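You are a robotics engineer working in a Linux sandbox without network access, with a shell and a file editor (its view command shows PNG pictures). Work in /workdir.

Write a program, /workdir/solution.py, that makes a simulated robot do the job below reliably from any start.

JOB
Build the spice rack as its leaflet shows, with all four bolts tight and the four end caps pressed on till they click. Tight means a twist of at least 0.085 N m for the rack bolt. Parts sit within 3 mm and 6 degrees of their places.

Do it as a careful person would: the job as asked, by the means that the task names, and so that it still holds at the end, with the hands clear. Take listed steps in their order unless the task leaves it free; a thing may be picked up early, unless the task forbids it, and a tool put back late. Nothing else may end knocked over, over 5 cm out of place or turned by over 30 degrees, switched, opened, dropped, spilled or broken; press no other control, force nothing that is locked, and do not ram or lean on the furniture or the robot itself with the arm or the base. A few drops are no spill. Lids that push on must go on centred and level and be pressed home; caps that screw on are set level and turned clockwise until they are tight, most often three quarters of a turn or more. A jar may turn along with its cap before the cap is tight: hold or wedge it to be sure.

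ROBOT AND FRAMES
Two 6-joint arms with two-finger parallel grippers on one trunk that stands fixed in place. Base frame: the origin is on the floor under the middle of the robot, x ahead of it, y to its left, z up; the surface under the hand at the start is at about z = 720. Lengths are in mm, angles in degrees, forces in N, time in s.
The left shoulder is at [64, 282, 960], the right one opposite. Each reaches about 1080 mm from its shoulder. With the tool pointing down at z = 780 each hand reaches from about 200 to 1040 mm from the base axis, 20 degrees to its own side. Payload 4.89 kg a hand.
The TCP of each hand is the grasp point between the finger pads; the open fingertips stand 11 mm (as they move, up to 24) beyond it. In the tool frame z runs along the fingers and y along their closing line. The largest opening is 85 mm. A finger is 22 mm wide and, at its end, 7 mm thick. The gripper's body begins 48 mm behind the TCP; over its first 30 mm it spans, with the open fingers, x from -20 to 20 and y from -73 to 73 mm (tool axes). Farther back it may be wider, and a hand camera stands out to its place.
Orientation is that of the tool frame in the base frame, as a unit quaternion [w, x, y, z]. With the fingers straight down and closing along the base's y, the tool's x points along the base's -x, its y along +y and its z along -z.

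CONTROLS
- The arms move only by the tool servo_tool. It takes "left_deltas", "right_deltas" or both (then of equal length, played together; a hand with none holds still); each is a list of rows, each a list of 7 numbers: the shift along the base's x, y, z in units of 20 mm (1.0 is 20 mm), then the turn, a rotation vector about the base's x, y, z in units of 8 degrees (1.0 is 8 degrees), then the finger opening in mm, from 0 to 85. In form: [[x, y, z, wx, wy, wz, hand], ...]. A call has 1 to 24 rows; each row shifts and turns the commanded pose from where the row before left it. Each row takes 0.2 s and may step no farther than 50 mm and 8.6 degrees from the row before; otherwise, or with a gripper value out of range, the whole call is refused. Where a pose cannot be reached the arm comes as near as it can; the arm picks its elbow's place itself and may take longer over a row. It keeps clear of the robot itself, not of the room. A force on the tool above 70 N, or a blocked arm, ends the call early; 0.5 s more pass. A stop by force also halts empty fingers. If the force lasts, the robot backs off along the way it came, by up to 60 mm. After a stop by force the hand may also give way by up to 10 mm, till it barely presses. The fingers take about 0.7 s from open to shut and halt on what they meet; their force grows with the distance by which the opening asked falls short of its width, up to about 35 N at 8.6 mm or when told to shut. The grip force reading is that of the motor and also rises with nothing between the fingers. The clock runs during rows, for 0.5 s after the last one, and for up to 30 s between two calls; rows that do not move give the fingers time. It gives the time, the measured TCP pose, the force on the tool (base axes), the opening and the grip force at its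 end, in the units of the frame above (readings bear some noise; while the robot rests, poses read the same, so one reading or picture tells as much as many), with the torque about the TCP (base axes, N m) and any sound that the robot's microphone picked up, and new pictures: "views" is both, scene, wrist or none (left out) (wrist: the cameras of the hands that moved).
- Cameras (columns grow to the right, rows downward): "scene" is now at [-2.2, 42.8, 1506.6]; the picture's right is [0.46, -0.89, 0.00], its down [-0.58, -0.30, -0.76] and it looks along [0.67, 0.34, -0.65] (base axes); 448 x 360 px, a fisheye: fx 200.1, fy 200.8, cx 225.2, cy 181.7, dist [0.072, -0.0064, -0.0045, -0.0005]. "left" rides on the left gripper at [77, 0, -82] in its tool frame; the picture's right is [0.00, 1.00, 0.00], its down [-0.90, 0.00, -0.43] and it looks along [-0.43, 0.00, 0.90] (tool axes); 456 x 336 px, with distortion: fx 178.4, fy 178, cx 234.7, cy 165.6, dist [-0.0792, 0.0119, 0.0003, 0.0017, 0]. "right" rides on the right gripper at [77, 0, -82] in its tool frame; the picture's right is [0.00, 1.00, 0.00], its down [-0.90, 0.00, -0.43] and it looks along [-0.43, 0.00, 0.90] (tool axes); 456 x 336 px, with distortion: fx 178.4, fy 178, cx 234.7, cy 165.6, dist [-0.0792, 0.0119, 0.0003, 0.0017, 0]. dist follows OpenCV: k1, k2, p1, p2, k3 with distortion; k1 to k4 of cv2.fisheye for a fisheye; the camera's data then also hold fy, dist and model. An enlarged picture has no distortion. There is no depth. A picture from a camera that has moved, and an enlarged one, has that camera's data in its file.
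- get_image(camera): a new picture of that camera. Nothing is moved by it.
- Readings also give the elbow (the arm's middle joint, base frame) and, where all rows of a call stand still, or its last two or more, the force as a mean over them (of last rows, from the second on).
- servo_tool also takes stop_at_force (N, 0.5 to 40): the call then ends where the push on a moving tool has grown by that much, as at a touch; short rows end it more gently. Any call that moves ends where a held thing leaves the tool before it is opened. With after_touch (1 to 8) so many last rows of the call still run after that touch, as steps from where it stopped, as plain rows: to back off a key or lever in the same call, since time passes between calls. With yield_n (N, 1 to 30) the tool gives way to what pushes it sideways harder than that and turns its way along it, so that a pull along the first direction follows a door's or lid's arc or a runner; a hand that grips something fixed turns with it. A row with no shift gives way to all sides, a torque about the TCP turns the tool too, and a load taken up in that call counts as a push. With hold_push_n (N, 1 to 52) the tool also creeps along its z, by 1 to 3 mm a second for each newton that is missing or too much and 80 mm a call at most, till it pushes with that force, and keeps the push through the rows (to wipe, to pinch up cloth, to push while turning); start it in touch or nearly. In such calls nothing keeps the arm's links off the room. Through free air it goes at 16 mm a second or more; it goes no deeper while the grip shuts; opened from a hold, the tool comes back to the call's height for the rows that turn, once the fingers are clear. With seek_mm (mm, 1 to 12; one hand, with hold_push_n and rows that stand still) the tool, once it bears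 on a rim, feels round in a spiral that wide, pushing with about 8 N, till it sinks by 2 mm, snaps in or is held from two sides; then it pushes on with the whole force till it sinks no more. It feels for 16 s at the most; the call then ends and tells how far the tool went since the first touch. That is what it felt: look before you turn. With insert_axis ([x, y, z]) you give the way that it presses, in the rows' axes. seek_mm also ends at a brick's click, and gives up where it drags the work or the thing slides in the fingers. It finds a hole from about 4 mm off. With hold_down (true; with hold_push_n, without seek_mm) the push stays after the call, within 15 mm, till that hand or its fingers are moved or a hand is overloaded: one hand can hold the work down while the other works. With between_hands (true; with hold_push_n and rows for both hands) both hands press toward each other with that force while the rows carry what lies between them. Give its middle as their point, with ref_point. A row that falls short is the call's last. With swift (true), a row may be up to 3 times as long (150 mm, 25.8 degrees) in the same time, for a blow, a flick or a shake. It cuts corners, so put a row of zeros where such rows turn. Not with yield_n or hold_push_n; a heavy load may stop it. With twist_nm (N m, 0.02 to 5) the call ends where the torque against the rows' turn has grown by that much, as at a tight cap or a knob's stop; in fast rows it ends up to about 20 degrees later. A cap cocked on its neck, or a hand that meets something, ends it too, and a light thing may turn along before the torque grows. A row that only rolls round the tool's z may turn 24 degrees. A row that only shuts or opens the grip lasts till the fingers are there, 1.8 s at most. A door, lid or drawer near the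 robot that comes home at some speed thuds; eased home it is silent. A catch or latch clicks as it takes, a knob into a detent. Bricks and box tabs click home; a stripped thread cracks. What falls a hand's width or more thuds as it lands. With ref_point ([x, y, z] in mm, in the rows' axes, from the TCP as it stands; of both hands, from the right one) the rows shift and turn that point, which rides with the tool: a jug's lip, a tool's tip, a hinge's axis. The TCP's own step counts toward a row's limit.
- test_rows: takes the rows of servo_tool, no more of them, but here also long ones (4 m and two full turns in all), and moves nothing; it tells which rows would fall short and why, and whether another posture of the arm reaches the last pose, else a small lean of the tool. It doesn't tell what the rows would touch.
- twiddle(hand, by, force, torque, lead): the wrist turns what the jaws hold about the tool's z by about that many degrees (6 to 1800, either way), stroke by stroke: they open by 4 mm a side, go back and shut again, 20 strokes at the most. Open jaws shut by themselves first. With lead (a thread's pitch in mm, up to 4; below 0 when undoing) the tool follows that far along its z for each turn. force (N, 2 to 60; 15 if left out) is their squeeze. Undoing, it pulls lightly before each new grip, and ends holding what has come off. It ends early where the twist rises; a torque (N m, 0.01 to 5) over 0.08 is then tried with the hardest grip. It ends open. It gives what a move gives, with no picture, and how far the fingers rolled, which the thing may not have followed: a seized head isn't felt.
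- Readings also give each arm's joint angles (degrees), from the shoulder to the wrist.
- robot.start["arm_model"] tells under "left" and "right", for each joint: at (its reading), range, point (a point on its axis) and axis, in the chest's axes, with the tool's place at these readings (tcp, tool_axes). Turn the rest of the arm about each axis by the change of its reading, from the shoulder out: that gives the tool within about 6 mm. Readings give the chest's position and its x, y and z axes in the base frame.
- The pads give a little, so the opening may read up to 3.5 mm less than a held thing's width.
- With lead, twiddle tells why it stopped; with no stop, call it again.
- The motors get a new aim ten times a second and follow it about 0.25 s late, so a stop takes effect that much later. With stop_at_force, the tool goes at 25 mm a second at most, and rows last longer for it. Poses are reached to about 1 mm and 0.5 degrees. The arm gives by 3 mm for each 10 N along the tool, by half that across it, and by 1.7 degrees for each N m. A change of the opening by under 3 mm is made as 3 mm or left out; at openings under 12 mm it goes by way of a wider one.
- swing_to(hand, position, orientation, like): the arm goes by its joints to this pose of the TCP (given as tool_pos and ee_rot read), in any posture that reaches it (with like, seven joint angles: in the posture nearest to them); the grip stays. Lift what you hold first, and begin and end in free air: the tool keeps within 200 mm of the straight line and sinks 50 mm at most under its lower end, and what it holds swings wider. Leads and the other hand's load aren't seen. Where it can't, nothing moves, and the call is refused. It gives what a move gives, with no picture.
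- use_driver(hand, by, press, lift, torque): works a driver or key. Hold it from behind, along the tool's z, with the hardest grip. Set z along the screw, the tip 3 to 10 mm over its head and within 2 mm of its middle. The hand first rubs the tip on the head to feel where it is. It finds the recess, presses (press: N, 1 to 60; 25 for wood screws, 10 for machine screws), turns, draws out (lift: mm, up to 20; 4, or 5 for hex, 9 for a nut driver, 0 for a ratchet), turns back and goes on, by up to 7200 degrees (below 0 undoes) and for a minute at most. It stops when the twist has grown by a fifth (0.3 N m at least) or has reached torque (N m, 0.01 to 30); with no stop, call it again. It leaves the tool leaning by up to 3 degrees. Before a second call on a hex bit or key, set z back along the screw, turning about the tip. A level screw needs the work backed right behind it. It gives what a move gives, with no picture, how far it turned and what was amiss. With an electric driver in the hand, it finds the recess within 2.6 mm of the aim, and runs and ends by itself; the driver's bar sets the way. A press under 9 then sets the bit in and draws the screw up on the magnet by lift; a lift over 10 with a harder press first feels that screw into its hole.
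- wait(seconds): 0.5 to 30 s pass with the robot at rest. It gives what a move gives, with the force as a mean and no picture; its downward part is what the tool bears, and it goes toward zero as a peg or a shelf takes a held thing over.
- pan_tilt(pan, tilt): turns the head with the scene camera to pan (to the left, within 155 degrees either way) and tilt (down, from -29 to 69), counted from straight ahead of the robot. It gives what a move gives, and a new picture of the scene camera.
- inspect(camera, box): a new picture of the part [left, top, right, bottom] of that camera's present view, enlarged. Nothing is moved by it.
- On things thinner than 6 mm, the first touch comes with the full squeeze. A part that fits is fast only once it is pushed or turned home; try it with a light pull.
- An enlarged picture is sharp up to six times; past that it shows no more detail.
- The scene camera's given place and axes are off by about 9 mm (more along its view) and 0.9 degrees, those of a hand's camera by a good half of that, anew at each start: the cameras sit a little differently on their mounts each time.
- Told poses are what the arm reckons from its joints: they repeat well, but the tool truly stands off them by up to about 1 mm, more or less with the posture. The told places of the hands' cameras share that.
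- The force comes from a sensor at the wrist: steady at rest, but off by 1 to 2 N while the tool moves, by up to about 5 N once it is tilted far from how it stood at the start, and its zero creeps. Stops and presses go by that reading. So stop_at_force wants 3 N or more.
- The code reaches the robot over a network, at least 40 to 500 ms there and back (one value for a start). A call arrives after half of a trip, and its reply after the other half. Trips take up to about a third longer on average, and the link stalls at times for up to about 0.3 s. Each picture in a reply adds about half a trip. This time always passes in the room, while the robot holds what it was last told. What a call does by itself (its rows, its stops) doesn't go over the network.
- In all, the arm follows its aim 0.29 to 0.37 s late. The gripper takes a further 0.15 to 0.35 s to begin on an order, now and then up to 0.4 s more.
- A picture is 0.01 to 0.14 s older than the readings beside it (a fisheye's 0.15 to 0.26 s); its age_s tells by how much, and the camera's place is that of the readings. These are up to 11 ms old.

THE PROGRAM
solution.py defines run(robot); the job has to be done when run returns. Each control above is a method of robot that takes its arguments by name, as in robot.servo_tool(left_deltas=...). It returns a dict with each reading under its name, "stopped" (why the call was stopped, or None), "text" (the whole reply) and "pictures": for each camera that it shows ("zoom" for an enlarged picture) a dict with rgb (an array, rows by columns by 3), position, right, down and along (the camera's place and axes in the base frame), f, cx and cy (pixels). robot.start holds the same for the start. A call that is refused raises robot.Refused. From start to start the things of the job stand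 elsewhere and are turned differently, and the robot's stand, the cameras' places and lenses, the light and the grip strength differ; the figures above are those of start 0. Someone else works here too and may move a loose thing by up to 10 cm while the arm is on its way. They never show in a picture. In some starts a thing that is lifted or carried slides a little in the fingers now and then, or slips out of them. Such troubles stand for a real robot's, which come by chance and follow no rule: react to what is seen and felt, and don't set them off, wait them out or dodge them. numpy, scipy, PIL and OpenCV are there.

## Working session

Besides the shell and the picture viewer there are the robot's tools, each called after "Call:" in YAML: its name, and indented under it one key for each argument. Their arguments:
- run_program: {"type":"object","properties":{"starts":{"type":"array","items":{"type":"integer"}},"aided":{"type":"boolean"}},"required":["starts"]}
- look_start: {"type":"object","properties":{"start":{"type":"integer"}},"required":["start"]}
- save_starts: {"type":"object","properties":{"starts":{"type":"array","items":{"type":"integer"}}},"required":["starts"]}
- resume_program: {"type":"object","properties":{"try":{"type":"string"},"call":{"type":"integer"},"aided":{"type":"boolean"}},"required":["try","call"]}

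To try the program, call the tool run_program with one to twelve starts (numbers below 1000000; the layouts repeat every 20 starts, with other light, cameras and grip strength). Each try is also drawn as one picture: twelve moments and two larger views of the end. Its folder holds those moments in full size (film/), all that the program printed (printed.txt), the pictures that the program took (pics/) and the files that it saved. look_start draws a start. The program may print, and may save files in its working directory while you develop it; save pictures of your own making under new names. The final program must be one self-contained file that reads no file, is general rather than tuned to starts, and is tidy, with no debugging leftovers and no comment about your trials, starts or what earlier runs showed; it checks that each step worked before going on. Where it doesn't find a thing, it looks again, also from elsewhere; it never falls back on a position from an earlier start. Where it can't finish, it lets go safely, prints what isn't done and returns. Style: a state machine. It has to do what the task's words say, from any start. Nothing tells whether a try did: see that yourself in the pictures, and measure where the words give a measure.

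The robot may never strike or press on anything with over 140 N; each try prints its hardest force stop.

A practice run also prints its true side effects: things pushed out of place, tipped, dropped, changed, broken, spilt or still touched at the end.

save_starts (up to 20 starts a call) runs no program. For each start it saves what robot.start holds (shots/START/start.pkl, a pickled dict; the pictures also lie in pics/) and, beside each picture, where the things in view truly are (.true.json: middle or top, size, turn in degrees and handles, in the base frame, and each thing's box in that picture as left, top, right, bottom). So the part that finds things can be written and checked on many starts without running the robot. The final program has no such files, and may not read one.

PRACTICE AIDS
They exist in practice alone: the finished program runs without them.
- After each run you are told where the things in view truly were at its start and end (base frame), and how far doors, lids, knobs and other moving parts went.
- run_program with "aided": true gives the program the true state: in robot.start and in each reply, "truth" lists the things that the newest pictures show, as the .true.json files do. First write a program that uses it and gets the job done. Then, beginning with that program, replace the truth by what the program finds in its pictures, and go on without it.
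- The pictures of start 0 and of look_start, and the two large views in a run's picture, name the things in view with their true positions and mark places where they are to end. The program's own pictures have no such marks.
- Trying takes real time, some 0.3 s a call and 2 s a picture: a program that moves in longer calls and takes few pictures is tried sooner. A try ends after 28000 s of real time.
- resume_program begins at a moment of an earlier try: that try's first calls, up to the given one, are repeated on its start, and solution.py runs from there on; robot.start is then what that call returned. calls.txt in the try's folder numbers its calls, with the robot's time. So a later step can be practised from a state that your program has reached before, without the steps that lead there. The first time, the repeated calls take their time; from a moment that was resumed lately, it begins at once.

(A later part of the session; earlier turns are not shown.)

```bash
cd /workdir && cat src/6_job.py
```

```text
# ---------------------------------------------------------------- the work

CLEAR_HEIGHT = 228.0
APPROACH = 24.0
MOST_ATTEMPTS = 40
TORQUES = (0.14, 0.12, 0.105)
TRIES = [(0, 0, 0), (1, 0, 0), (-1, 0, 0), (0, 1, 0), (0, -1, 0), (0, 0, 1), (0, 0, -1), (2, 0, 0), (-2, 0, 0)]
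CALIBRATION_VIEWS = [(40, 0, 170, 0), (0, 30, 170, 90), (0, 0, 75, 90), (20, 80, 75, 0), (77, 0, 75, 0),
                     (20, -80, 75, 0), (0, 0, 75, -90), (0, -30, 170, -90)]


class Builder:
    """The state machine. Each state is a method that returns the next state."""

    def __init__(self, robot):
        self.robot = robot
        self.arms = [Arm(robot, "left"), Arm(robot, "right")]
        self.arm = None      # the one at work
        self.bench = None
        self.jobs = leaflet()
        self.attempts = 0    # at the present job
        self.plan = None
        self.held = None     # the part's pose in the tool's frame
        self.gap = 0.0       # by which the last part was felt to stand over its goal
        self.trail = []      # where a part was last known to be

    def run(self):
        state = self.find_kit
        while state:
            try:
                state = state()
            except (Trouble, self.robot.Refused) as trouble:
                state = self.after_trouble(trouble)

    @property
    def job(self):
        return self.jobs[0]

    @property
    def seat(self):
        return self.bench.rack @ self.job.seat

    # ------------------------------------------------------------ the arms

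    def use(self, arm):
        """Let this arm work, with the other one out of its way."""
        if self.arm not in (None, arm):
            self.park(self.arm)
        self.arm = arm

    def park(self, arm):
        arm.travel(hand_at(380, math.copysign(640, arm.links.shoulder[1]), 315), 315)

    def ready_arms(self):
        """The calibrated arms, the one at work first."""
        return sorted((arm for arm in self.arms if arm.calibrated), key=lambda arm: arm is not self.arm)

    def use_arm_for(self, point):
        self.use(max(self.ready_arms() or [self.arm], key=lambda arm: min(arm.slack(hand_at(*point)), 120)))

    def touch(self, place):
        """Feel for a top with the shut fingertips; gives its height over the place."""
        arm = self.arm
        tool = arm.leaning(place @ tips_at(0, 0, 0), place.pos, 15)
        arm.grip = 0.0
        arm.travel(tool.shifted(z=40), CLEAR_HEIGHT if apart(arm.aim.pos, tool.pos) > 10 else 0)
        arm.move(tool.shifted(z=14))
        arm.feel_down(tool.pos[2] - 12)
        return arm.pose.pos[2] - tool.pos[2] - 7 * math.sin(math.radians(tool.tilt))

    def gauge(self, place):
        """Touch a top and lift the fingers off it again."""
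        gap = self.touch(place)
        self.arm.move(self.arm.aim.shifted(z=40), step=15)
        return gap

    # ------------------------------------------------------------ seeing

    def overlook(self, centre, heading, height):
        """Bring the camera over a point, with the picture's columns along the heading or against it."""
        headings = sorted({wrap(heading), wrap(heading + 180)}, key=abs)
        for rise in range(0, 200, 25):
            for yaw in (yaw for yaw in headings if abs(yaw) < 110):
                tool = self.arm.leaning(Pose(centre, yaw=yaw) @ hand_at(60, 0, height + rise - 82), centre)
                if self.bench.has_room(self.arm, tool, self.arm.grip, 12):
                    return self.arm.travel(tool, CLEAR_HEIGHT)
        raise OutOfReach("there is no room to look")

    def measure(self, kind, outline, guess, reach, heading=0):
        """Look down on a part that is expected within reach of the guess, a long one's length across the picture."""
        corners, middle = guess(corners_of(outline)), guess(middle_of(outline))
        radius = np.linalg.norm(corners - middle, axis=1).max()
        self.overlook(middle, heading + (guess.heading + 90) * (radius > 60), 135 + 0.45 * radius)
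        turns = min(10.0, math.degrees(reach / kind.lever)) if kind.lever else 0
        return fit_outline([self.arm.look(corners, 14)], outline, guess, (reach, reach, 0, 0, 0, turns))

    def survey_rack(self):
        """Measure where the rack stands, by the marks of the present job; true if they were seen."""
        bench, spot, marks = self.bench, self.job.spot, np.array(self.job.marks, float)
        ends = [end for end in (marks[marks[:, 1] < 0], marks[marks[:, 1] > 0]) if len(end)]
        for reach in (0, 25, 110) if bench.aligned else (25, 110):
            rack = bench.rack
            if reach:
                self.overlook(rack(marks.mean(0)), rack.yaw, 200 + reach)
                view = self.arm.look(rack(marks), reach + 10)
                rack, score = search_pattern(view, spot.solids(marks), rack, reach, reach / 4)[0]
                if score < 0.35:
                    continue
            seen = []
            for end in sorted(ends, key=lambda end: apart(rack(end[0]), self.arm.pose.pos)):
                self.overlook(rack(end.mean(0)), rack.yaw, 140)
                seen.append(spot.sightings(self.arm.look(rack(end), 16), end, rack, 6))
            if all(seen) and sum(map(len, seen)) >= max(2, 0.7 * len(marks)):
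                rack, miss = fit_marks(sum(seen, []), rack)
                if miss < 0.8:
                    if not bench.aligned:
                        bench.move_board(rack)
                    bench.rack, bench.aligned = rack, True
                    return True
        return False

    def look_again(self, part):
        """Measure a part of the stock in its holder; one that is not there is missing."""
        fit = self.measure(part.kind, part.kind.rests[0].outline, part.pose, 7)
        if fit.share > 0.6 and not self.bench.taken(part, fit.pose):
            part.pose = part.home = fit.pose
        else:
            part.state, self.trail = "missing", [part.pose.pos]

    def views_round(self, part, points, heading, height, near):
        """Pictures of these points from above and from three sides; from near, only sides with a clear sight."""
        middle = points.mean(0)
        self.use_arm_for(middle)
        arm, arm.grip = self.arm, 85.0
        self.overlook(middle, heading, height)
        top, views = arm.aim, [arm.look(points, 25)]
        eye, sides = (top @ arm.camera).pos, np.array((60, 100) if part.kind.long and near else (100, 70))
        for angles in (sides, -sides, (0, 30, -30, 180)):
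            for angle in angles:
                tool = top.turned(eye, (0, 0, 180 * (angle == 180)))
                tool = arm.leaning(tool.shifted(*Pose(yaw=top.yaw + angle)((0.6 * (middle[2] - eye[2]), 0, 0))), middle)
                clear = not near or self.bench.distance(np.linspace(middle, (tool @ arm.camera).pos, 30)[2:], part) > 3
                if clear and abs(tool.yaw) < 115 and self.bench.has_room(arm, tool, arm.grip, 12):
                    with contextlib.suppress(OutOfReach):
                        arm.travel(tool, CLEAR_HEIGHT)
                        views.append(arm.look(points, 25))
                        break
        return views

    def scan(self, part, place):
        """Look from afar for what may be the part round this place; gives poses of its centre."""
        reach, half, height = (85, 85, 220) if part.kind.small else (120, 220, 340)
        middle = place + (0, 0, 15 if part.kind.small else 30)
        views = self.views_round(part, middle + block(half, half, 0), 0, height, False)
        return self.bench.locate(part, views, self.arm.tones, middle, reach)

    def examine(self, part, centre):
        """Find out from near by whether the part lies there, and how. True if it does."""
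        kind, bench = part.kind, self.bench
        heading, height, reach = (0, 150, 14) if kind.small else (centre.heading + 90, 240, 25)
        views = self.views_round(part, centre(kind.points - kind.centre), heading, height, True)
        for centre in bench.locate(part, views, self.arm.tones, centre.pos, reach)[:1]:
            fit, rest = bench.identify(part, views, centre)
            if fit.share > (0.55 if kind.look in ("wood", "dark") else 0.74) and not bench.taken(part, fit.pose):
                bench.lay_on_ground(part, fit.pose, rest)
                return True
        return False

    def search(self, part, count):
        """Look for a part, a small one first where it was, then at so many places round its trail; true if found."""
        with contextlib.suppress(OutOfReach):
            if part.kind.small and len(self.trail) == 1 and self.examine(part, Pose(part.pose(part.kind.centre))):
                return True
        tried = []
        for place in self.bench.places_round(self.trail)[:count]:
            with contextlib.suppress(OutOfReach):
                for centre in self.scan(part, place):
                    if all(apart(centre.pos, other) > 6 for other in tried):
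                        tried += [centre.pos] * part.kind.small
                        if self.examine(part, centre):
                            return True
        return False

    # ------------------------------------------------------------ states: getting ready

    def find_kit(self):
        for arm in self.arms:
            self.park(arm)
        for pan, tilt in ((0, 48), (15, 42), (-15, 42), (0, 58)):
            height, width = self.robot.pan_tilt(pan=pan, tilt=tilt)["pictures"]["scene"]["rgb"].shape[:2]
            box = [round(v) for v in (0.12 * width, 0.22 * height, 0.88 * width, 0.78 * height)]
            view = View(self.robot.inspect(camera="scene", box=box)["pictures"]["zoom"], BOARD_HEIGHT)
            pose, score = find_board(view)
            if score > 0.5:
                self.bench = Bench(pose)
                return self.next_job
        raise Trouble("the kit is not seen")

    def calibrate(self):
        """Measure how the camera sits on the hand and how high the board is, at the rings of a side frame."""
        arm, bench, rings = self.arm, self.bench, np.array(FRAME_RINGS, float)
        frames = sorted((bench.place_of(part) for part in bench.parts if part.kind is FRAME),
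                        key=lambda pose: -arm.slack(hand_at(*pose.pos)))
        guess, seen, values = frames[self.attempts // 4 % 2], [], np.zeros(10)

        def placed(v):
            return guess @ Pose(v[6:9], yaw=v[9])

        def misses(v):
            points = placed(v)(rings)
            return np.concatenate([(View(picture, arm.level, v[:6]).on_level(pixels, points[0, 2]) - points)[:, :2]
                                   for picture, pixels in seen]).ravel()

        def solve(height_weight):
            weights = np.array([0.02, 0.02, 0.02, 0.2, 0.2, 0.2, 0.003, 0.003, height_weight, 0.01])
            v = least_squares(lambda v: np.r_[misses(v), weights * v], values, loss="soft_l1", f_scale=0.3).x
            arm.mount = v[:6]
            return v

        arm.grip, arm.mount = 85.0, np.zeros(6)
        for x, y, z, yaw in CALIBRATION_VIEWS:
            pose = placed(values)
            arm.travel(arm.leaning(pose @ hand_at(x, y, z, yaw), pose.pos), 0 if seen else CLEAR_HEIGHT)
            reach = (min(34 + 10 * self.attempts, 90), 25, 12)[min(len(seen), 2)]
            view = arm.look(pose(rings), reach + 8)
            found, _ = max((search_pattern(view, FRAME.on_rack, pose.shifted(z=dz), reach, 6)[0]
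                            for dz in range(-12, 13, 4)), key=lambda result: result[1])
            pairs = RING.sightings(view, rings, found)
            if len(pairs) == 2:
                seen.append((view.picture, view.project([point for _, point in pairs])))
                values = solve(0.02)
            elif not seen:
                raise Trouble("the side frame is not seen")
        if len(seen) < len(CALIBRATION_VIEWS) - 1 or np.abs(misses(values)).max() > 1.5:
            raise Trouble("the pictures of the side frame do not agree")
        arm.grip = 10.0
        top = placed(values) @ tips_at(0, 0, 0)
        arm.move(top.shifted(z=70), top.shifted(z=14))
        if not arm.feel_down(top.pos[2] - 20):
            raise Trouble("the side frame is not felt")
        felt = arm.pose.pos[2] - tip_reach(0) - guess.pos[2]
        arm.move(top.shifted(z=70), step=20)
        arm.level += felt
        arm.aim = arm.aim.shifted(z=-felt)
        values[8] = 0
        shift = placed(solve(100.0)).pos - guess.pos
        if not bench.aligned:
            bench.move_board(bench.board.shifted(*shift[:2]))
        arm.calibrated, self.attempts = True, 0
        return self.next_job

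    def next_job(self):
        self.attempts += 1
        if not self.jobs or self.attempts > MOST_ATTEMPTS:
            return self.finish
        for arm in self.arms if self.job.kind is SHELF else self.arms[:1]:
            if not arm.calibrated:
                self.use(arm)
                return self.calibrate
        if self.job.action == "fit":
            if any(part.seat is self.job.seat for part in self.bench.parts):
                return self.check_seat
            return self.find_missing if self.bench.loose(self.job.kind, "missing") else self.choose_way
        self.use(max(self.arms, key=lambda arm: arm.slack(hand_at(*self.seat.pos))))
        self.arm.grip = self.job.kind.grasps[0].opening
        if not self.survey_rack():
            raise Trouble("the rack is not seen")
        return self.tighten if self.job.action == "tighten" else self.press

    def job_done(self):
        self.jobs.pop(0)
        self.attempts = 0
        return self.next_job

    # ------------------------------------------------------------ states: fitting a part

    def choose_way(self):
        """Parts that have gone astray are used first, since they may be in the way."""
        bench, kind, arms = self.bench, self.job.kind, self.ready_arms()
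        astray, stock = bench.loose(kind, "astray"), bench.loose(kind, "stock")
        if not astray and not stock:
            return self.find_lost

        def plans():
            for part in astray:
                if (part.rest.use != "tip" or part.shifts % 2) and len(part.failed) < 3 * (part.shifts + 1):
                    yield bench.choose_plan({part: part.pose}, self.seat, arms, kind.grasps)
                    yield bench.rescue_plan(part, self.seat, arms)
            if stock and not any(bench.in_rack(part) and part.shifts < 3 for part in astray):
                yield bench.choose_plan({part: part.pose for part in stock}, self.seat, arms, kind.grasps)

        self.plan = next(filter(None, plans()), None)
        if not self.plan:
            return self.drag
        self.use(self.plan.arm)
        self.arm.grip = self.plan.grasp.opening
        if self.plan.rest:
            self.plan.part.shifts += self.plan.grasp.rough
            return self.pick
        if not self.survey_rack() and not astray:
            raise Trouble("the rack is not seen")
        return self.find_part

    def find_part(self):
        part = self.plan.part
        if part.state == "stock":
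            self.look_again(part)
        if part.state == "missing":
            raise Trouble(f"the {part.kind.name} is not where it was")
        self.plan = self.bench.choose_plan({part: part.pose}, self.seat, [self.arm], part.kind.grasps)
        return self.pick if self.plan else self.next_job

    def pick(self):
        arm, plan, kind = self.arm, self.plan, self.job.kind
        tool = plan.start @ plan.grasp.tool
        arm.grip = plan.grasp.opening
        above = tool.shifted(*APPROACH * way_out(tool))
        arm.travel(above, CLEAR_HEIGHT)
        arm.settle(above, 0.5, kind.lever)
        blocked = arm.feel_down(tool.pos[2], 5, 3, way_out(tool)) and arm.pose.pos[2] > tool.pos[2] + 3
        if blocked or not plan.grasp.least < arm.set_grip(0) < plan.grasp.width + 2:
            plan.part.failed.append(tool)
            plan.part.state, self.trail = "missing", [plan.start.pos]
            raise Trouble(f"the fingers did not get hold of the {kind.name}")
        error = arm.pose.inverse() @ tool
        self.held = nudge(np.r_[error.pos, turn_vector(error.rot)] * (1, 0, 1, 0, 1, 0)) @ plan.grasp.tool.inverse()
        arm.move(arm.aim.shifted(z=25), step=8)
        return self.carry

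    def carry(self):
        arm, plan, kind = self.arm, self.plan, self.job.kind
        tool = plan.goal @ self.held.inverse()
        hang = max(hand.pos[2] - (hand @ self.held)(kind.points)[:, 2].min() for hand in (arm.aim, tool))
        arm.travel(tool.shifted(z=kind.entry + 25), CLEAR_HEIGHT + max(0.0, hang - tip_reach(0)))
        return self.insert

    def check_hold(self):
        """Measure how the part sits along the fingers. A short one that seems nearer the camera has slid down."""
        kind, tool = self.job.kind, self.arm.pose
        guess = tool @ self.held
        views = [self.arm.look(guess(kind.shown), 14)]
        fit = fit_outline(views, kind.in_hand, guess, (5, 0, 0, 0, 0, 0))
        shift = guess.inverse()(fit.pose.pos)[0]
        if not kind.long and shift < -0.8:
            fit = fit_outline(views, kind.in_hand, guess, (0, 0, 6, 0, 0, 0))
        if fit.share > 0.4 and (not kind.long or abs(shift) > 2 or kind is ROD):
            self.held = tool.inverse() @ fit.pose

    def insert(self):
        """Lower the part by feel; where it stands on something, lift it and try a little aside."""
        arm, plan, kind = self.arm, self.plan, self.job.kind
        for number, (along, across, twist) in enumerate(TRIES):
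            if twist and kind.small:
                continue
            if arm.read("opening") < plan.grasp.least:
                raise Slipped("the fingers are empty")
            if not plan.rest and not (number and kind.long):
                self.check_hold()
            shift = (across, along, 0) if kind is SHELF else (along, across, 0)
            offset = Pose(1.1 * np.array(shift), yaw=math.degrees(twist / max(kind.lever, 1)))
            tool = plan.goal @ offset @ self.held.inverse()
            above = tool.shifted(z=kind.entry + (10 if number else 5))
            arm.move(above)
            arm.settle(above, 0.35, kind.lever)
            self.lower_to(tool.pos[2])
            if kind is SHELF and not plan.rest and self.gap < 12:
                self.ease_in(tool.pos[2])
            if self.gap < (15 if plan.rest and plan.rest.use == "bare" else max(kind.leeway, 3 * bool(plan.rest))):
                return self.release
            if kind is BOLT and not plan.rest and self.holds_fast():
                return self.release
            arm.move(above.shifted(z=10), step=10)
        raise Trouble(f"the {kind.name} does not go into its place")

    def lower_to(self, z):
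        self.arm.feel_down(z - 10, 6)
        self.gap = self.arm.pose.pos[2] - z

    def holds_fast(self):
        """Try with a light pull whether the thread has taken the bolt."""
        arm = self.arm
        return arm.play(arm.line([arm.aim.shifted(z=9)], 1.5), stop_at_force=3) is not None

    def ease_in(self, z):
        """An end flange of the shelf may stand on a frame: lower the shelf anew, shifted along its length."""
        above = self.arm.aim.shifted(z=12)
        for along in (0, 1.2, -1.2, 2.4, -2.4, 0):
            if self.gap > 1.5:
                self.arm.move(self.arm.aim.shifted(z=8), above.shifted(*along * self.seat.rot[:, 0]), step=6)
                self.lower_to(z)

    def release(self):
        plan, part = self.plan, self.plan.part
        part.pose, part.rest = plan.goal, plan.rest or part.kind.rests[0]
        if not plan.rest:
            part.seat, part.state = self.job.seat, "stock"
        elif apart(plan.goal.pos, part.home.pos) < 3 and plan.rest.upright:
            part.pose, part.state = part.home, "stock"
        else:
            part.state, self.trail = "missing", [plan.goal.pos]
        self.held = None
        self.arm.set_grip(min(85.0, plan.grasp.width + 5))
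        self.arm.move(self.arm.aim.shifted(z=25), step=10)
        return self.next_job if plan.rest else self.check_seat

    def check_seat(self):
        """See that the part lies in its seat; if it was let go above it, feel that it has sunk in."""
        kind, seat = self.job.kind, self.seat
        part = next(part for part in self.bench.parts if part.seat is self.job.seat)
        fits = (self.measure(kind, kind.on_rack, seat, 5, heading) for heading in (0, 50))
        fit = next((fit for fit in fits if fit.share > 0.5 and apart(fit.pose.pos, seat.pos) < 3), None)
        if not fit:
            part.seat, part.state, self.trail = None, "missing", [seat.pos]
            raise Trouble(f"the {kind.name} is not seen in its seat")
        if not -2 < self.gap < 1.5:
            gap = self.gauge(Pose(fit.pose((0, 0, kind.boxes[0][-1, 2])), yaw=wrap(seat.yaw, 180)))
            if gap > 2:
                part.seat, part.state, part.pose = None, "astray", fit.pose.shifted(z=gap)
                raise Trouble(f"the {kind.name} stands {gap:.0f} mm over its seat")
        return self.job_done

    # ------------------------------------------------------------ states: making fast

    def tighten(self):
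        """Turn the bolt down with the fingers till the wrist feels the torque, and feel that its head is down."""
        arm, seat = self.arm, self.seat
        fit = self.measure(BOLT, BOLT.on_rack, seat, 3)
        head = Pose(fit.pose.pos if fit.share > 0.5 else seat.pos)
        lowest = head.pos[2] - BOLT_TRAVEL - 4.8
        if self.attempts > 1:
            head = head.shifted(z=self.gauge(head))
        tool = head @ tips_at(0, 0, -5.2)
        arm.grip = BOLT.grasps[0].opening
        arm.travel(tool.shifted(z=12), CLEAR_HEIGHT)
        arm.settle(tool.shifted(z=12))
        if arm.feel_down(tool.pos[2], 4, 2) and arm.pose.pos[2] > tool.pos[2] + 1.5:
            raise Trouble("the fingers do not get down round the bolt")
        rolled, tight = 0.0, False
        while not tight and rolled < 3600:
            reply = arm.twiddle(by=1800, lead=1.0, torque=TORQUES[min(self.attempts // 2, len(TORQUES) - 1)])
            if arm.grip < BOLT.grasps[0].least:
                raise Trouble("the fingers came off the bolt's head")
            rolled += max(reply["fingers rolled"], 200)
            tight = "rose to the torque" in (reply["stopped"] or "")
            height = max(lowest + tip_reach(0), tool.pos[2] - rolled / 360)
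            if not tight and arm.pose.pos[2] > height + 1:
                arm.feel_down(height)
        arm.move(arm.aim.shifted(z=55), step=15)
        gap = self.gauge(head.at_height(seat.pos[2])) + BOLT_TRAVEL
        if not tight or gap > 1.5:
            raise Trouble("the bolt is not tight")
        return self.job_done

    def press(self):
        """Push on the cap with the shut fingertips till it clicks, unless it is felt to be home already."""
        arm, clicks = self.arm, self.arm.clicks
        gap = self.touch(self.seat)
        if abs(gap) > 3:
            raise Trouble("the cap is not felt in its post")
        zero = arm.read("ft_force")[2]
        while arm.clicks == clicks and arm.read("ft_force")[2] - zero < 48 and arm.aim.pos[2] > arm.pose.pos[2] - 50:
            if arm.play([arm.aim.shifted(z=-2), arm.aim.shifted(z=-4), arm.aim.shifted(z=-4)]):
                break
        arm.move(arm.pose.shifted(z=25), step=10)
        if arm.clicks == clicks and gap > -0.4 * CAP_TRAVEL:
            raise Trouble("the cap did not click")
        return self.job_done

    # ------------------------------------------------------------ states: when something went wrong

    def after_trouble(self, trouble):
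        print(f"trouble with the {self.job.kind.name}: {trouble}")
        self.attempts += 1 if self.arm else 10
        if self.attempts > MOST_ATTEMPTS + 4:
            return self.finish
        if not self.arm:
            return self.find_kit
        self.arm.aim = self.arm.pose
        if self.held and isinstance(trouble, Slipped):
            self.lose_hold()
        if not self.held:
            return self.back_off
        if self.plan.goal is self.plan.start:
            return self.set_down
        self.plan = replace(self.plan, goal=self.plan.start, rest=self.plan.part.rest)
        return self.carry

    def lose_hold(self):
        part, place = self.plan.part, self.arm.pose @ self.held
        self.trail = [self.plan.start.pos, place.pos * (1, 1, 0)]
        if apart(place.pos, self.plan.goal.pos) < 20:
            part.pose, part.rest = self.plan.goal, self.plan.rest or part.kind.rests[0]
            self.trail = [part.pose.pos]
        part.state, self.held = "missing", None

    def set_down(self):
        """Lower the part onto whatever is under it and let go."""
        lowest = (self.arm.aim @ self.held)(self.job.kind.points)[:, 2].min()
        try:
            self.arm.feel_down(self.arm.aim.pos[2] - lowest - 15, 5, 4)
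        finally:
            self.lose_hold()
        return self.back_off

    def back_off(self):
        arm = self.arm
        arm.set_grip(min(85.0, max(arm.read("opening") + 5, 12)))
        if arm.aim.pos[2] < CLEAR_HEIGHT:
            arm.move(arm.drawn_in(arm.aim.shifted(z=40)), step=10)
        return self.next_job

    def find_missing(self):
        """Measure the neighbours that a falling part may have shoved, then search for the part itself."""
        bench, kind, trail = self.bench, self.job.kind, self.trail
        part = bench.loose(kind, "missing")[0]
        for other in bench.loose(kind, "stock"):
            if apart(other.pose.pos, part.pose.pos) < 100:
                self.use_arm_for(other.pose.pos)
                self.look_again(other)
        self.trail = trail
        if not self.search(part, 8):
            part.state = "lost"
            raise Trouble(f"the {kind.name} is not found")
        miss = part.pose(middle_of(kind.on_rack)) - self.seat(middle_of(kind.on_rack))
        if part.rest.upright and np.linalg.norm(miss * (1, 1, 0.6)) < 2:
            part.seat, self.gap = self.job.seat, kind.leeway
        return self.next_job

    def find_lost(self):
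        """Search the whole board for a part that was not found near its place."""
        part = self.bench.loose(self.job.kind, "lost")[0]
        self.trail = [part.pose.pos]
        return self.next_job if self.search(part, 30) else self.finish

    def drag(self):
        """Draw a part that the fingers cannot get round into the open, or tip it over."""
        for part in self.bench.loose(self.job.kind, "astray") or self.bench.loose(self.job.kind, "stock"):
            self.use_arm_for(part.pose.pos)
            arm, path = self.arm, self.bench.drag_path(part, self.arm)
            part.shifts += 1
            if part.state == "astray" or path:
                part.state, self.trail = "missing", [part.pose.pos]
            if not path:
                continue
            arm.grip = 0.0
            arm.travel(path[0].shifted(z=14), CLEAR_HEIGHT)
            arm.settle(path[0].shifted(z=14))
            if not arm.feel_down(path[0].pos[2] - 8):
                raise Trouble(f"the {part.kind.name} is not felt")
            path = [tool.shifted(z=arm.aim.pos[2] - path[0].pos[2]) for tool in path[1:]]
            arm.play(path, hold_push_n=6)
            arm.aim = arm.pose
            arm.move(arm.aim.shifted(z=40), step=10)
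            part.pose = part.pose.shifted(*(path[-1].pos - path[0].pos)[:2])
            return self.next_job
        self.attempts += 8
        raise Trouble(f"no {self.job.kind.name} can be taken")

    def finish(self):
        try:
            if self.arm:
                self.park(self.arm)
        except (Trouble, self.robot.Refused) as trouble:
            print(f"trouble: {trouble}")
        for job in self.jobs:
            print(f"not done: {job.action} the {job.kind.name} at {job.seat.pos[:2].round()} of the rack")
        if not self.jobs:
            print("the spice rack is built")


def run(robot):
    Builder(robot).run()
```

Call:
run_program:
  starts: [0,3,4,7,10,13,15,18]
  aided: true

```text
start 0: the program ran to its end; ended at 930 s after 322 calls; force stops 0; side effects: none; picture: runs/041_start0/film.png
truly, at the start (base frame, mm): bamboo slat middle [545.0, 375.0, 748.0], turned -90.0 degrees; bamboo slat middle [581.0, 375.0, 748.0], turned -90.0 degrees; bamboo slat middle [617.0, 375.0, 748.0], turned -90.0 degrees; bamboo slat middle [653.0, 375.0, 748.0], turned -90.0 degrees; bamboo slat middle [689.0, 375.0, 748.0], turned -90.0 degrees; side frame middle [782.0, 430.0, 815.0], turned -90.0 degrees; guard rod middle [690.0, -120.0, 754.0], turned 0.0 degrees; side frame middle [782.0, 340.0, 815.0], turned -90.0 degrees; guard rod middle [690.0, -160.0, 754.0], turned 0.0 degrees; upper shelf middle [570.0, 80.0, 755.0], turned -90.0 degrees; end cap middle [555.0, -222.0, 748.0], turned -90.0 degrees; end cap middle [603.0, -222.0, 748.0], turned -90.0 degrees; end cap middle [651.0, -222.0, 748.0], turned -90.0 degrees; end cap middle [699.0, -222.0, 748.0], turned -90.0 degrees; red hex key middle [780.0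, -255.0, 787.0], turned 0.0 degrees; spice rack base middle [710.0, 80.0, 750.0], turned -90.0 degrees
truly, at the end (base frame, mm): bamboo slat middle [743.0, 80.0, 755.0], turned -90.0 degrees; bamboo slat middle [709.0, 80.0, 755.0], turned -90.0 degrees; bamboo slat middle [676.0, 80.0, 755.0], turned -90.0 degrees; bamboo slat middle [653.0, 375.0, 748.0], turned -90.0 degrees; bamboo slat middle [689.0, 375.0, 748.0], turned -90.0 degrees; side frame middle [710.0, 215.0, 823.0], turned -90.0 degrees; guard rod middle [690.0, -120.0, 754.0], turned 0.0 degrees; side frame middle [710.0, -55.0, 823.0], turned -90.0 degrees; guard rod middle [690.0, -160.0, 754.0], turned 0.0 degrees; upper shelf middle [710.0, 80.0, 871.0], turned -90.0 degrees; end cap middle [555.0, -222.0, 748.0], turned -90.0 degrees; end cap middle [603.0, -222.0, 748.0], turned -90.0 degrees; end cap middle [651.0, -222.0, 748.0], turned -90.0 degrees; end cap middle [699.0, -222.0, 748.0], turned -90.0 degrees
trouble with the side frame: dropped on purpose
trouble with the side frame: the part left the fingers
trouble with the side frame: the part left the fingers
trouble with the side frame: dropped on purpose
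trouble with the upper shelf: the part left the fingers
the spice rack is built

start 3: the program ran to its end; ended at 685 s after 278 calls; force stops 0; side effects: none; picture: runs/041_start3/film.png
truly, at the start (base frame, mm): bamboo slat middle [595.0, 325.0, 748.0], turned -90.0 degrees; bamboo slat middle [631.0, 325.0, 748.0], turned -90.0 degrees; bamboo slat middle [667.0, 325.0, 748.0], turned -90.0 degrees; bamboo slat middle [703.0, 325.0, 748.0], turned -90.0 degrees; bamboo slat middle [739.0, 325.0, 748.0], turned -90.0 degrees; side frame middle [832.0, 380.0, 815.0], turned -90.0 degrees; guard rod middle [740.0, -170.0, 754.0], turned 0.0 degrees; side frame middle [832.0, 290.0, 815.0], turned -90.0 degrees; guard rod middle [740.0, -210.0, 754.0], turned 0.0 degrees; upper shelf middle [620.0, 30.0, 755.0], turned -90.0 degrees; rack bolt middle [600.0, -335.0, 749.0], turned -90.0 degrees; end cap middle [605.0, -272.0, 748.0], turned -90.0 degrees; rack bolt middle [635.0, -335.0, 749.0], turned -90.0 degrees; end cap middle [653.0, -272.0, 748.0], turned -90.0 degrees; end cap middle [701.0, -272.0, 748.0], turned -90.0 degrees; rack bolt middle [705.0, -335.0, 749.0], turned -90.0 degrees
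truly, at the end (base frame, mm): bamboo slat middle [795.0, 30.0, 755.0], turned -90.0 degrees; bamboo slat middle [760.0, 30.0, 755.0], turned -90.0 degrees; bamboo slat middle [726.0, 30.0, 755.0], turned -90.0 degrees; bamboo slat middle [703.0, 325.0, 748.0], turned -90.0 degrees; bamboo slat middle [739.0, 325.0, 748.0], turned -90.0 degrees; side frame middle [760.0, 165.0, 823.0], turned -90.0 degrees; guard rod middle [740.0, -170.0, 754.0], turned 0.0 degrees; side frame middle [760.0, -105.0, 823.0], turned -90.0 degrees; guard rod middle [740.0, -210.0, 754.0], turned 0.0 degrees; upper shelf middle [760.0, 30.0, 871.0], turned 90.0 degrees; end cap middle [605.0, -272.0, 748.0], turned -90.0 degrees; end cap middle [653.0, -272.0, 748.0], turned -90.0 degrees; end cap middle [701.0, -272.0, 748.0], turned -90.0 degrees; end cap middle [749.0, -272.0, 748.0], turned -90.0 degrees
trouble with the side frame: dropped on purpose
trouble with the side frame: dropped on purpose
trouble with the upper shelf: dropped on purpose
the spice rack is built

start 4: the program ran to its end; ended at 825 s after 312 calls; force stops 0; side effects: none; picture: runs/041_start4/film.png
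truly, at the start (base frame, mm): bamboo slat middle [545.0, 275.0, 748.0], turned -90.0 degrees; bamboo slat middle [581.0, 275.0, 748.0], turned -90.0 degrees; bamboo slat middle [617.0, 275.0, 748.0], turned -90.0 degrees; bamboo slat middle [653.0, 275.0, 748.0], turned -90.0 degrees; bamboo slat middle [689.0, 275.0, 748.0], turned -90.0 degrees; side frame middle [782.0, 330.0, 815.0], turned -90.0 degrees; guard rod middle [690.0, -220.0, 754.0], turned 0.0 degrees; side frame middle [782.0, 240.0, 815.0], turned -90.0 degrees; guard rod middle [690.0, -260.0, 754.0], turned 0.0 degrees; upper shelf middle [570.0, -20.0, 755.0], turned -90.0 degrees; rack bolt middle [550.0, -385.0, 749.0], turned -90.0 degrees; end cap middle [555.0, -322.0, 748.0], turned -90.0 degrees; end cap middle [603.0, -322.0, 748.0], turned -90.0 degrees; end cap middle [651.0, -322.0, 748.0], turned -90.0 degrees; end cap middle [699.0, -322.0, 748.0], turned -90.0 degrees; red hex key middle [780.0, -355.0, 787.0], turned 0.0 degrees
truly, at the end (base frame, mm): bamboo slat middle [744.0, -20.0, 755.0], turned -90.0 degrees; bamboo slat middle [710.0, -21.0, 755.0], turned -90.0 degrees; bamboo slat middle [676.0, -20.0, 755.0], turned -90.0 degrees; bamboo slat middle [653.0, 275.0, 748.0], turned -90.0 degrees; bamboo slat middle [689.0, 275.0, 748.0], turned -90.0 degrees; side frame middle [710.0, -155.0, 823.0], turned 90.0 degrees; guard rod middle [690.0, -220.0, 754.0], turned 0.0 degrees; side frame middle [710.0, 115.0, 823.0], turned -90.0 degrees; guard rod middle [690.0, -260.0, 754.0], turned 0.0 degrees; upper shelf middle [711.0, -21.0, 871.0], turned -90.0 degrees; rack bolt middle [550.0, -385.0, 749.0], turned -90.0 degrees; end cap middle [555.0, -322.0,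 748.0], turned -90.0 degrees; end cap middle [603.0, -322.0, 748.0], turned -90.0 degrees; end cap middle [651.0, -322.0, 748.0], turned -90.0 degrees; end cap middle [699.0, -322.0, 748.0], turned -90.0 degrees
trouble with the side frame: dropped on purpose
trouble with the side frame: dropped on purpose
trouble with the upper shelf: dropped on purpose
the spice rack is built

start 7: the program ran to its end; ended at 1420 s after 440 calls; force stops 0; side effects: none; picture: runs/041_start7/film.png
truly, at the start (base frame, mm): bamboo slat middle [445.0, 275.0, 748.0], turned -90.0 degrees; bamboo slat middle [481.0, 275.0, 748.0], turned -90.0 degrees; bamboo slat middle [517.0, 275.0, 748.0], turned -90.0 degrees; bamboo slat middle [553.0, 275.0, 748.0], turned -90.0 degrees; bamboo slat middle [589.0, 275.0, 748.0], turned -90.0 degrees; side frame middle [682.0, 330.0, 815.0], turned -90.0 degrees; guard rod middle [590.0, -220.0, 754.0], turned 0.0 degrees; side frame middle [682.0, 240.0, 815.0], turned -90.0 degrees; guard rod middle [590.0, -260.0, 754.0], turned 0.0 degrees; upper shelf middle [470.0, -20.0, 755.0], turned -90.0 degrees; rack bolt middle [450.0, -385.0, 749.0], turned -90.0 degrees; end cap middle [455.0, -322.0, 748.0], turned -90.0 degrees; rack bolt middle [485.0, -385.0, 749.0], turned -90.0 degrees; end cap middle [503.0, -322.0, 748.0], turned -90.0 degrees; rack bolt middle [520.0, -385.0, 749.0], turned -90.0 degrees; end cap middle [551.0, -322.0, 748.0], turned -90.0 degrees
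truly, at the end (base frame, mm): bamboo slat middle [644.0, -21.0, 755.0], turned -90.0 degrees; bamboo slat middle [611.0, -20.0, 755.0], turned -90.0 degrees; bamboo slat middle [576.0, -20.0, 755.0], turned -90.0 degrees; bamboo slat middle [553.0, 275.0, 748.0], turned -90.0 degrees; bamboo slat middle [589.0, 275.0, 748.0], turned -90.0 degrees; side frame middle [611.0, 115.0, 823.0], turned 90.0 degrees; guard rod middle [590.0, -220.0, 754.0], turned 0.0 degrees; side frame middle [610.0, -156.0, 823.0], turned -90.0 degrees; guard rod middle [590.0, -260.0, 754.0], turned 0.0 degrees; upper shelf middle [610.0, -20.0, 871.0], turned 90.0 degrees; end cap middle [455.0, -322.0, 748.0], turned -90.0 degrees; rack bolt middle [485.0, -385.0, 749.0], turned -90.0 degrees; end cap middle [503.0, -322.0, 748.0], turned -90.0 degrees; rack bolt middle [520.0, -385.0, 749.0], turned -90.0 degrees; end cap middle [551.0, -322.0, 748.0], turned -90.0 degrees; rack bolt middle [555.0, -385.0, 749.0], turned -90.0 degrees
trouble with the side frame: dropped on purpose
trouble with the side frame: the fingers did not get hold of the side frame
trouble with the side frame: the fingers did not get hold of the side frame
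trouble with the side frame: the fingers did not get hold of the side frame
trouble with the side frame: no side frame can be taken
trouble with the side frame: the fingers did not get hold of the side frame
trouble with the side frame: the fingers did not get hold of the side frame
trouble with the upper shelf: dropped on purpose
the spice rack is built

start 10: the program ran to its end; ended at 2791 s after 717 calls; force stops 0; side effects: none; picture: runs/041_start10/film.png
truly, at the start (base frame, mm): bamboo slat middle [495.0, 325.0, 748.0], turned -90.0 degrees; bamboo slat middle [531.0, 325.0, 748.0], turned -90.0 degrees; bamboo slat middle [567.0, 325.0, 748.0], turned -90.0 degrees; bamboo slat middle [603.0, 325.0, 748.0], turned -90.0 degrees; bamboo slat middle [639.0, 325.0, 748.0], turned -90.0 degrees; side frame middle [732.0, 380.0, 815.0], turned -90.0 degrees; guard rod middle [640.0, -170.0, 754.0], turned 0.0 degrees; side frame middle [732.0, 290.0, 815.0], turned -90.0 degrees; guard rod middle [640.0, -210.0, 754.0], turned 0.0 degrees; upper shelf middle [520.0, 30.0, 755.0], turned -90.0 degrees; rack bolt middle [500.0, -335.0, 749.0], turned -90.0 degrees; end cap middle [505.0, -272.0, 748.0], turned -90.0 degrees; rack bolt middle [535.0, -335.0, 749.0], turned -90.0 degrees; end cap middle [553.0, -272.0, 748.0], turned -90.0 degrees; rack bolt middle [570.0, -335.0, 749.0], turned -90.0 degrees; end cap middle [601.0, -272.0, 748.0], turned -90.0 degrees
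truly, at the end (base frame, mm): bamboo slat middle [694.0, 31.0, 755.0], turned -90.0 degrees; bamboo slat middle [661.0, 30.0, 755.0], turned -90.0 degrees; bamboo slat middle [626.0, 30.0, 755.0], turned -90.0 degrees; bamboo slat middle [603.0, 325.0, 748.0], turned -90.0 degrees; bamboo slat middle [639.0, 325.0, 748.0], turned -90.0 degrees; side frame middle [660.0, 165.0, 830.0], turned -90.0 degrees; guard rod middle [640.0, -170.0, 754.0], turned 0.0 degrees; side frame middle [660.0, -105.0, 823.0], turned -90.0 degrees; guard rod middle [640.0, -210.0, 754.0], turned 0.0 degrees; upper shelf middle [520.0, 30.0, 755.0], turned -90.0 degrees; rack bolt middle [500.0, -335.0, 749.0], turned -90.0 degrees; end cap middle [505.0, -272.0, 748.0], turned -90.0 degrees; rack bolt middle [535.0, -335.0, 749.0], turned -90.0 degrees; end cap middle [553.0, -272.0, 748.0], turned -90.0 degrees; rack bolt middle [570.0, -335.0, 749.0], turned -90.0 degrees; end cap middle [601.0, -272.0, 748.0], turned -90.0 degrees
trouble with the side frame: dropped on purpose
trouble with the side frame: no side frame can be taken
trouble with the side frame: the side frame is not found
trouble with the side frame: the side frame is not seen in its seat
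trouble with the side frame: the side frame is not found
not done: fit the side frame at [  0. 135.] of the rack
not done: fit the upper shelf at [0. 0.] of the rack

start 13: the program ran to its end; ended at 2148 s after 606 calls; force stops 0; side effects: none; picture: runs/041_start13/film.png
truly, at the start (base frame, mm): bamboo slat middle [645.0, 375.0, 748.0], turned -90.0 degrees; bamboo slat middle [681.0, 375.0, 748.0], turned -90.0 degrees; bamboo slat middle [717.0, 375.0, 748.0], turned -90.0 degrees; bamboo slat middle [753.0, 375.0, 748.0], turned -90.0 degrees; bamboo slat middle [789.0, 375.0, 748.0], turned -90.0 degrees; side frame middle [882.0, 430.0, 815.0], turned -90.0 degrees; guard rod middle [790.0, -120.0, 754.0], turned 0.0 degrees; side frame middle [882.0, 340.0, 815.0], turned -90.0 degrees; guard rod middle [790.0, -160.0, 754.0], turned 0.0 degrees; upper shelf middle [670.0, 80.0, 755.0], turned -90.0 degrees; end cap middle [655.0, -222.0, 748.0], turned -90.0 degrees; rack bolt middle [685.0, -285.0, 749.0], turned -90.0 degrees; end cap middle [703.0, -222.0, 748.0], turned -90.0 degrees; rack bolt middle [720.0, -285.0, 749.0], turned -90.0 degrees; end cap middle [751.0, -222.0, 748.0], turned -90.0 degrees; end cap middle [799.0, -222.0, 748.0], turned -90.0 degrees
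truly, at the end (base frame, mm): bamboo slat middle [844.0, 80.0, 755.0], turned -90.0 degrees; bamboo slat middle [810.0, 81.0, 755.0], turned -90.0 degrees; bamboo slat middle [776.0, 80.0, 755.0], turned -90.0 degrees; bamboo slat middle [753.0, 375.0, 748.0], turned -90.0 degrees; bamboo slat middle [789.0, 375.0, 748.0], turned -90.0 degrees; side frame middle [810.0, -54.0, 823.0], turned -90.0 degrees; guard rod middle [790.0, -120.0, 754.0], turned 0.0 degrees; side frame middle [1007.0, 303.0, 739.0], turned 0.0 degrees; guard rod middle [790.0, -160.0, 754.0], turned 0.0 degrees; upper shelf middle [670.0, 80.0, 755.0], turned -90.0 degrees; rack bolt middle [650.0, -285.0, 749.0], turned -90.0 degrees; end cap middle [655.0, -222.0, 748.0], turned -90.0 degrees; rack bolt middle [685.0, -285.0, 749.0], turned -90.0 degrees; end cap middle [703.0, -222.0, 748.0], turned -90.0 degrees; rack bolt middle [720.0, -285.0, 749.0], turned -90.0 degrees; end cap middle [751.0, -222.0, 748.0], turned -90.0 degrees
trouble with the side frame: dropped on purpose
trouble with the side frame: the side frame is not found
trouble with the side frame: no side frame can be taken
trouble with the side frame: the side frame is not found
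not done: fit the side frame at [  0. 135.] of the rack
not done: fit the upper shelf at [0. 0.] of the rack

start 15: the program ran to its end; ended at 777 s after 334 calls; force stops 0; side effects: none; picture: runs/041_start15/film.png
truly, at the start (base frame, mm): bamboo slat middle [595.0, 375.0, 748.0], turned -90.0 degrees; bamboo slat middle [631.0, 375.0, 748.0], turned -90.0 degrees; bamboo slat middle [667.0, 375.0, 748.0], turned -90.0 degrees; bamboo slat middle [703.0, 375.0, 748.0], turned -90.0 degrees; bamboo slat middle [739.0, 375.0, 748.0], turned -90.0 degrees; side frame middle [832.0, 430.0, 815.0], turned -90.0 degrees; guard rod middle [740.0, -120.0, 754.0], turned 0.0 degrees; side frame middle [832.0, 340.0, 815.0], turned -90.0 degrees; guard rod middle [740.0, -160.0, 754.0], turned 0.0 degrees; upper shelf middle [620.0, 80.0, 755.0], turned -90.0 degrees; end cap middle [605.0, -222.0, 748.0], turned -90.0 degrees; end cap middle [653.0, -222.0, 748.0], turned -90.0 degrees; end cap middle [701.0, -222.0, 748.0], turned -90.0 degrees; end cap middle [749.0, -222.0, 748.0], turned -90.0 degrees; red hex key middle [830.0, -255.0, 787.0], turned 0.0 degrees; spice rack base middle [760.0, 80.0, 750.0], turned -90.0 degrees
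truly, at the end (base frame, mm): bamboo slat middle [794.0, 80.0, 755.0], turned -90.0 degrees; bamboo slat middle [761.0, 80.0, 755.0], turned -90.0 degrees; bamboo slat middle [726.0, 80.0, 755.0], turned -90.0 degrees; bamboo slat middle [703.0, 375.0, 748.0], turned -90.0 degrees; bamboo slat middle [739.0, 375.0, 748.0], turned -90.0 degrees; side frame middle [760.0, 215.0, 823.0], turned -90.0 degrees; guard rod middle [740.0, -120.0, 754.0], turned 0.0 degrees; side frame middle [761.0, -55.0, 823.0], turned -90.0 degrees; guard rod middle [740.0, -160.0, 754.0], turned 0.0 degrees; upper shelf middle [760.0, 81.0, 871.0], turned -90.0 degrees; end cap middle [605.0, -222.0, 748.0], turned -90.0 degrees; end cap middle [653.0, -222.0, 748.0], turned -90.0 degrees; end cap middle [701.0, -222.0, 748.0], turned -90.0 degrees; end cap middle [749.0, -222.0, 748.0], turned -90.0 degrees
trouble with the side frame: dropped on purpose
trouble with the side frame: the part left the fingers
trouble with the side frame: dropped on purpose
trouble with the upper shelf: dropped on purpose
the spice rack is built

start 18: the program ran to its end; ended at 977 s after 263 calls; force stops 0; side effects: none; picture: runs/041_start18/film.png
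truly, at the start (base frame, mm): bamboo slat middle [645.0, 275.0, 748.0], turned -90.0 degrees; bamboo slat middle [681.0, 275.0, 748.0], turned -90.0 degrees; bamboo slat middle [717.0, 275.0, 748.0], turned -90.0 degrees; bamboo slat middle [753.0, 275.0, 748.0], turned -90.0 degrees; bamboo slat middle [789.0, 275.0, 748.0], turned -90.0 degrees; side frame middle [882.0, 330.0, 815.0], turned -90.0 degrees; guard rod middle [790.0, -220.0, 754.0], turned 0.0 degrees; side frame middle [882.0, 240.0, 815.0], turned -90.0 degrees; guard rod middle [790.0, -260.0, 754.0], turned 0.0 degrees; upper shelf middle [670.0, -20.0, 755.0], turned -90.0 degrees; end cap middle [655.0, -322.0, 748.0], turned -90.0 degrees; end cap middle [703.0, -322.0, 748.0], turned -90.0 degrees; end cap middle [751.0, -322.0, 748.0], turned -90.0 degrees; end cap middle [799.0, -322.0, 748.0], turned -90.0 degrees; spice rack base middle [810.0, -20.0, 750.0], turned -90.0 degrees; spice rack board middle [790.0, -20.0, 747.0], turned -90.0 degrees
truly, at the end (base frame, mm): bamboo slat middle [843.0, -21.0, 755.0], turned 90.0 degrees; bamboo slat middle [810.0, -20.0, 755.0], turned -90.0 degrees; bamboo slat middle [776.0, -20.0, 755.0], turned -90.0 degrees; bamboo slat middle [753.0, 275.0, 748.0], turned -90.0 degrees; bamboo slat middle [789.0, 275.0, 748.0], turned -90.0 degrees; side frame middle [911.0, -98.0, 757.0], turned -180.0 degrees; guard rod middle [790.0, -220.0, 754.0], turned 0.0 degrees; side frame middle [810.0, -155.0, 823.0], turned -90.0 degrees; guard rod middle [790.0, -260.0, 754.0], turned 0.0 degrees; upper shelf middle [670.0, -20.0, 755.0], turned -90.0 degrees; end cap middle [655.0, -322.0, 748.0], turned -90.0 degrees; end cap middle [703.0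, -322.0, 748.0], turned -90.0 degrees; end cap middle [751.0, -322.0, 748.0], turned -90.0 degrees; end cap middle [799.0, -322.0, 748.0], turned -90.0 degrees
trouble with the side frame: dropped on purpose
trouble with the side frame: no side frame can be taken
trouble with the side frame: no side frame can be taken
trouble with the side frame: no side frame can be taken
trouble with the side frame: no side frame can be taken
trouble with the side frame: no side frame can be taken
trouble with the side frame: no side frame can be taken
trouble with the side frame: no side frame can be taken
not done: fit the side frame at [  0. 135.] of the rack
not done: fit the upper shelf at [0. 0.] of the rack
```

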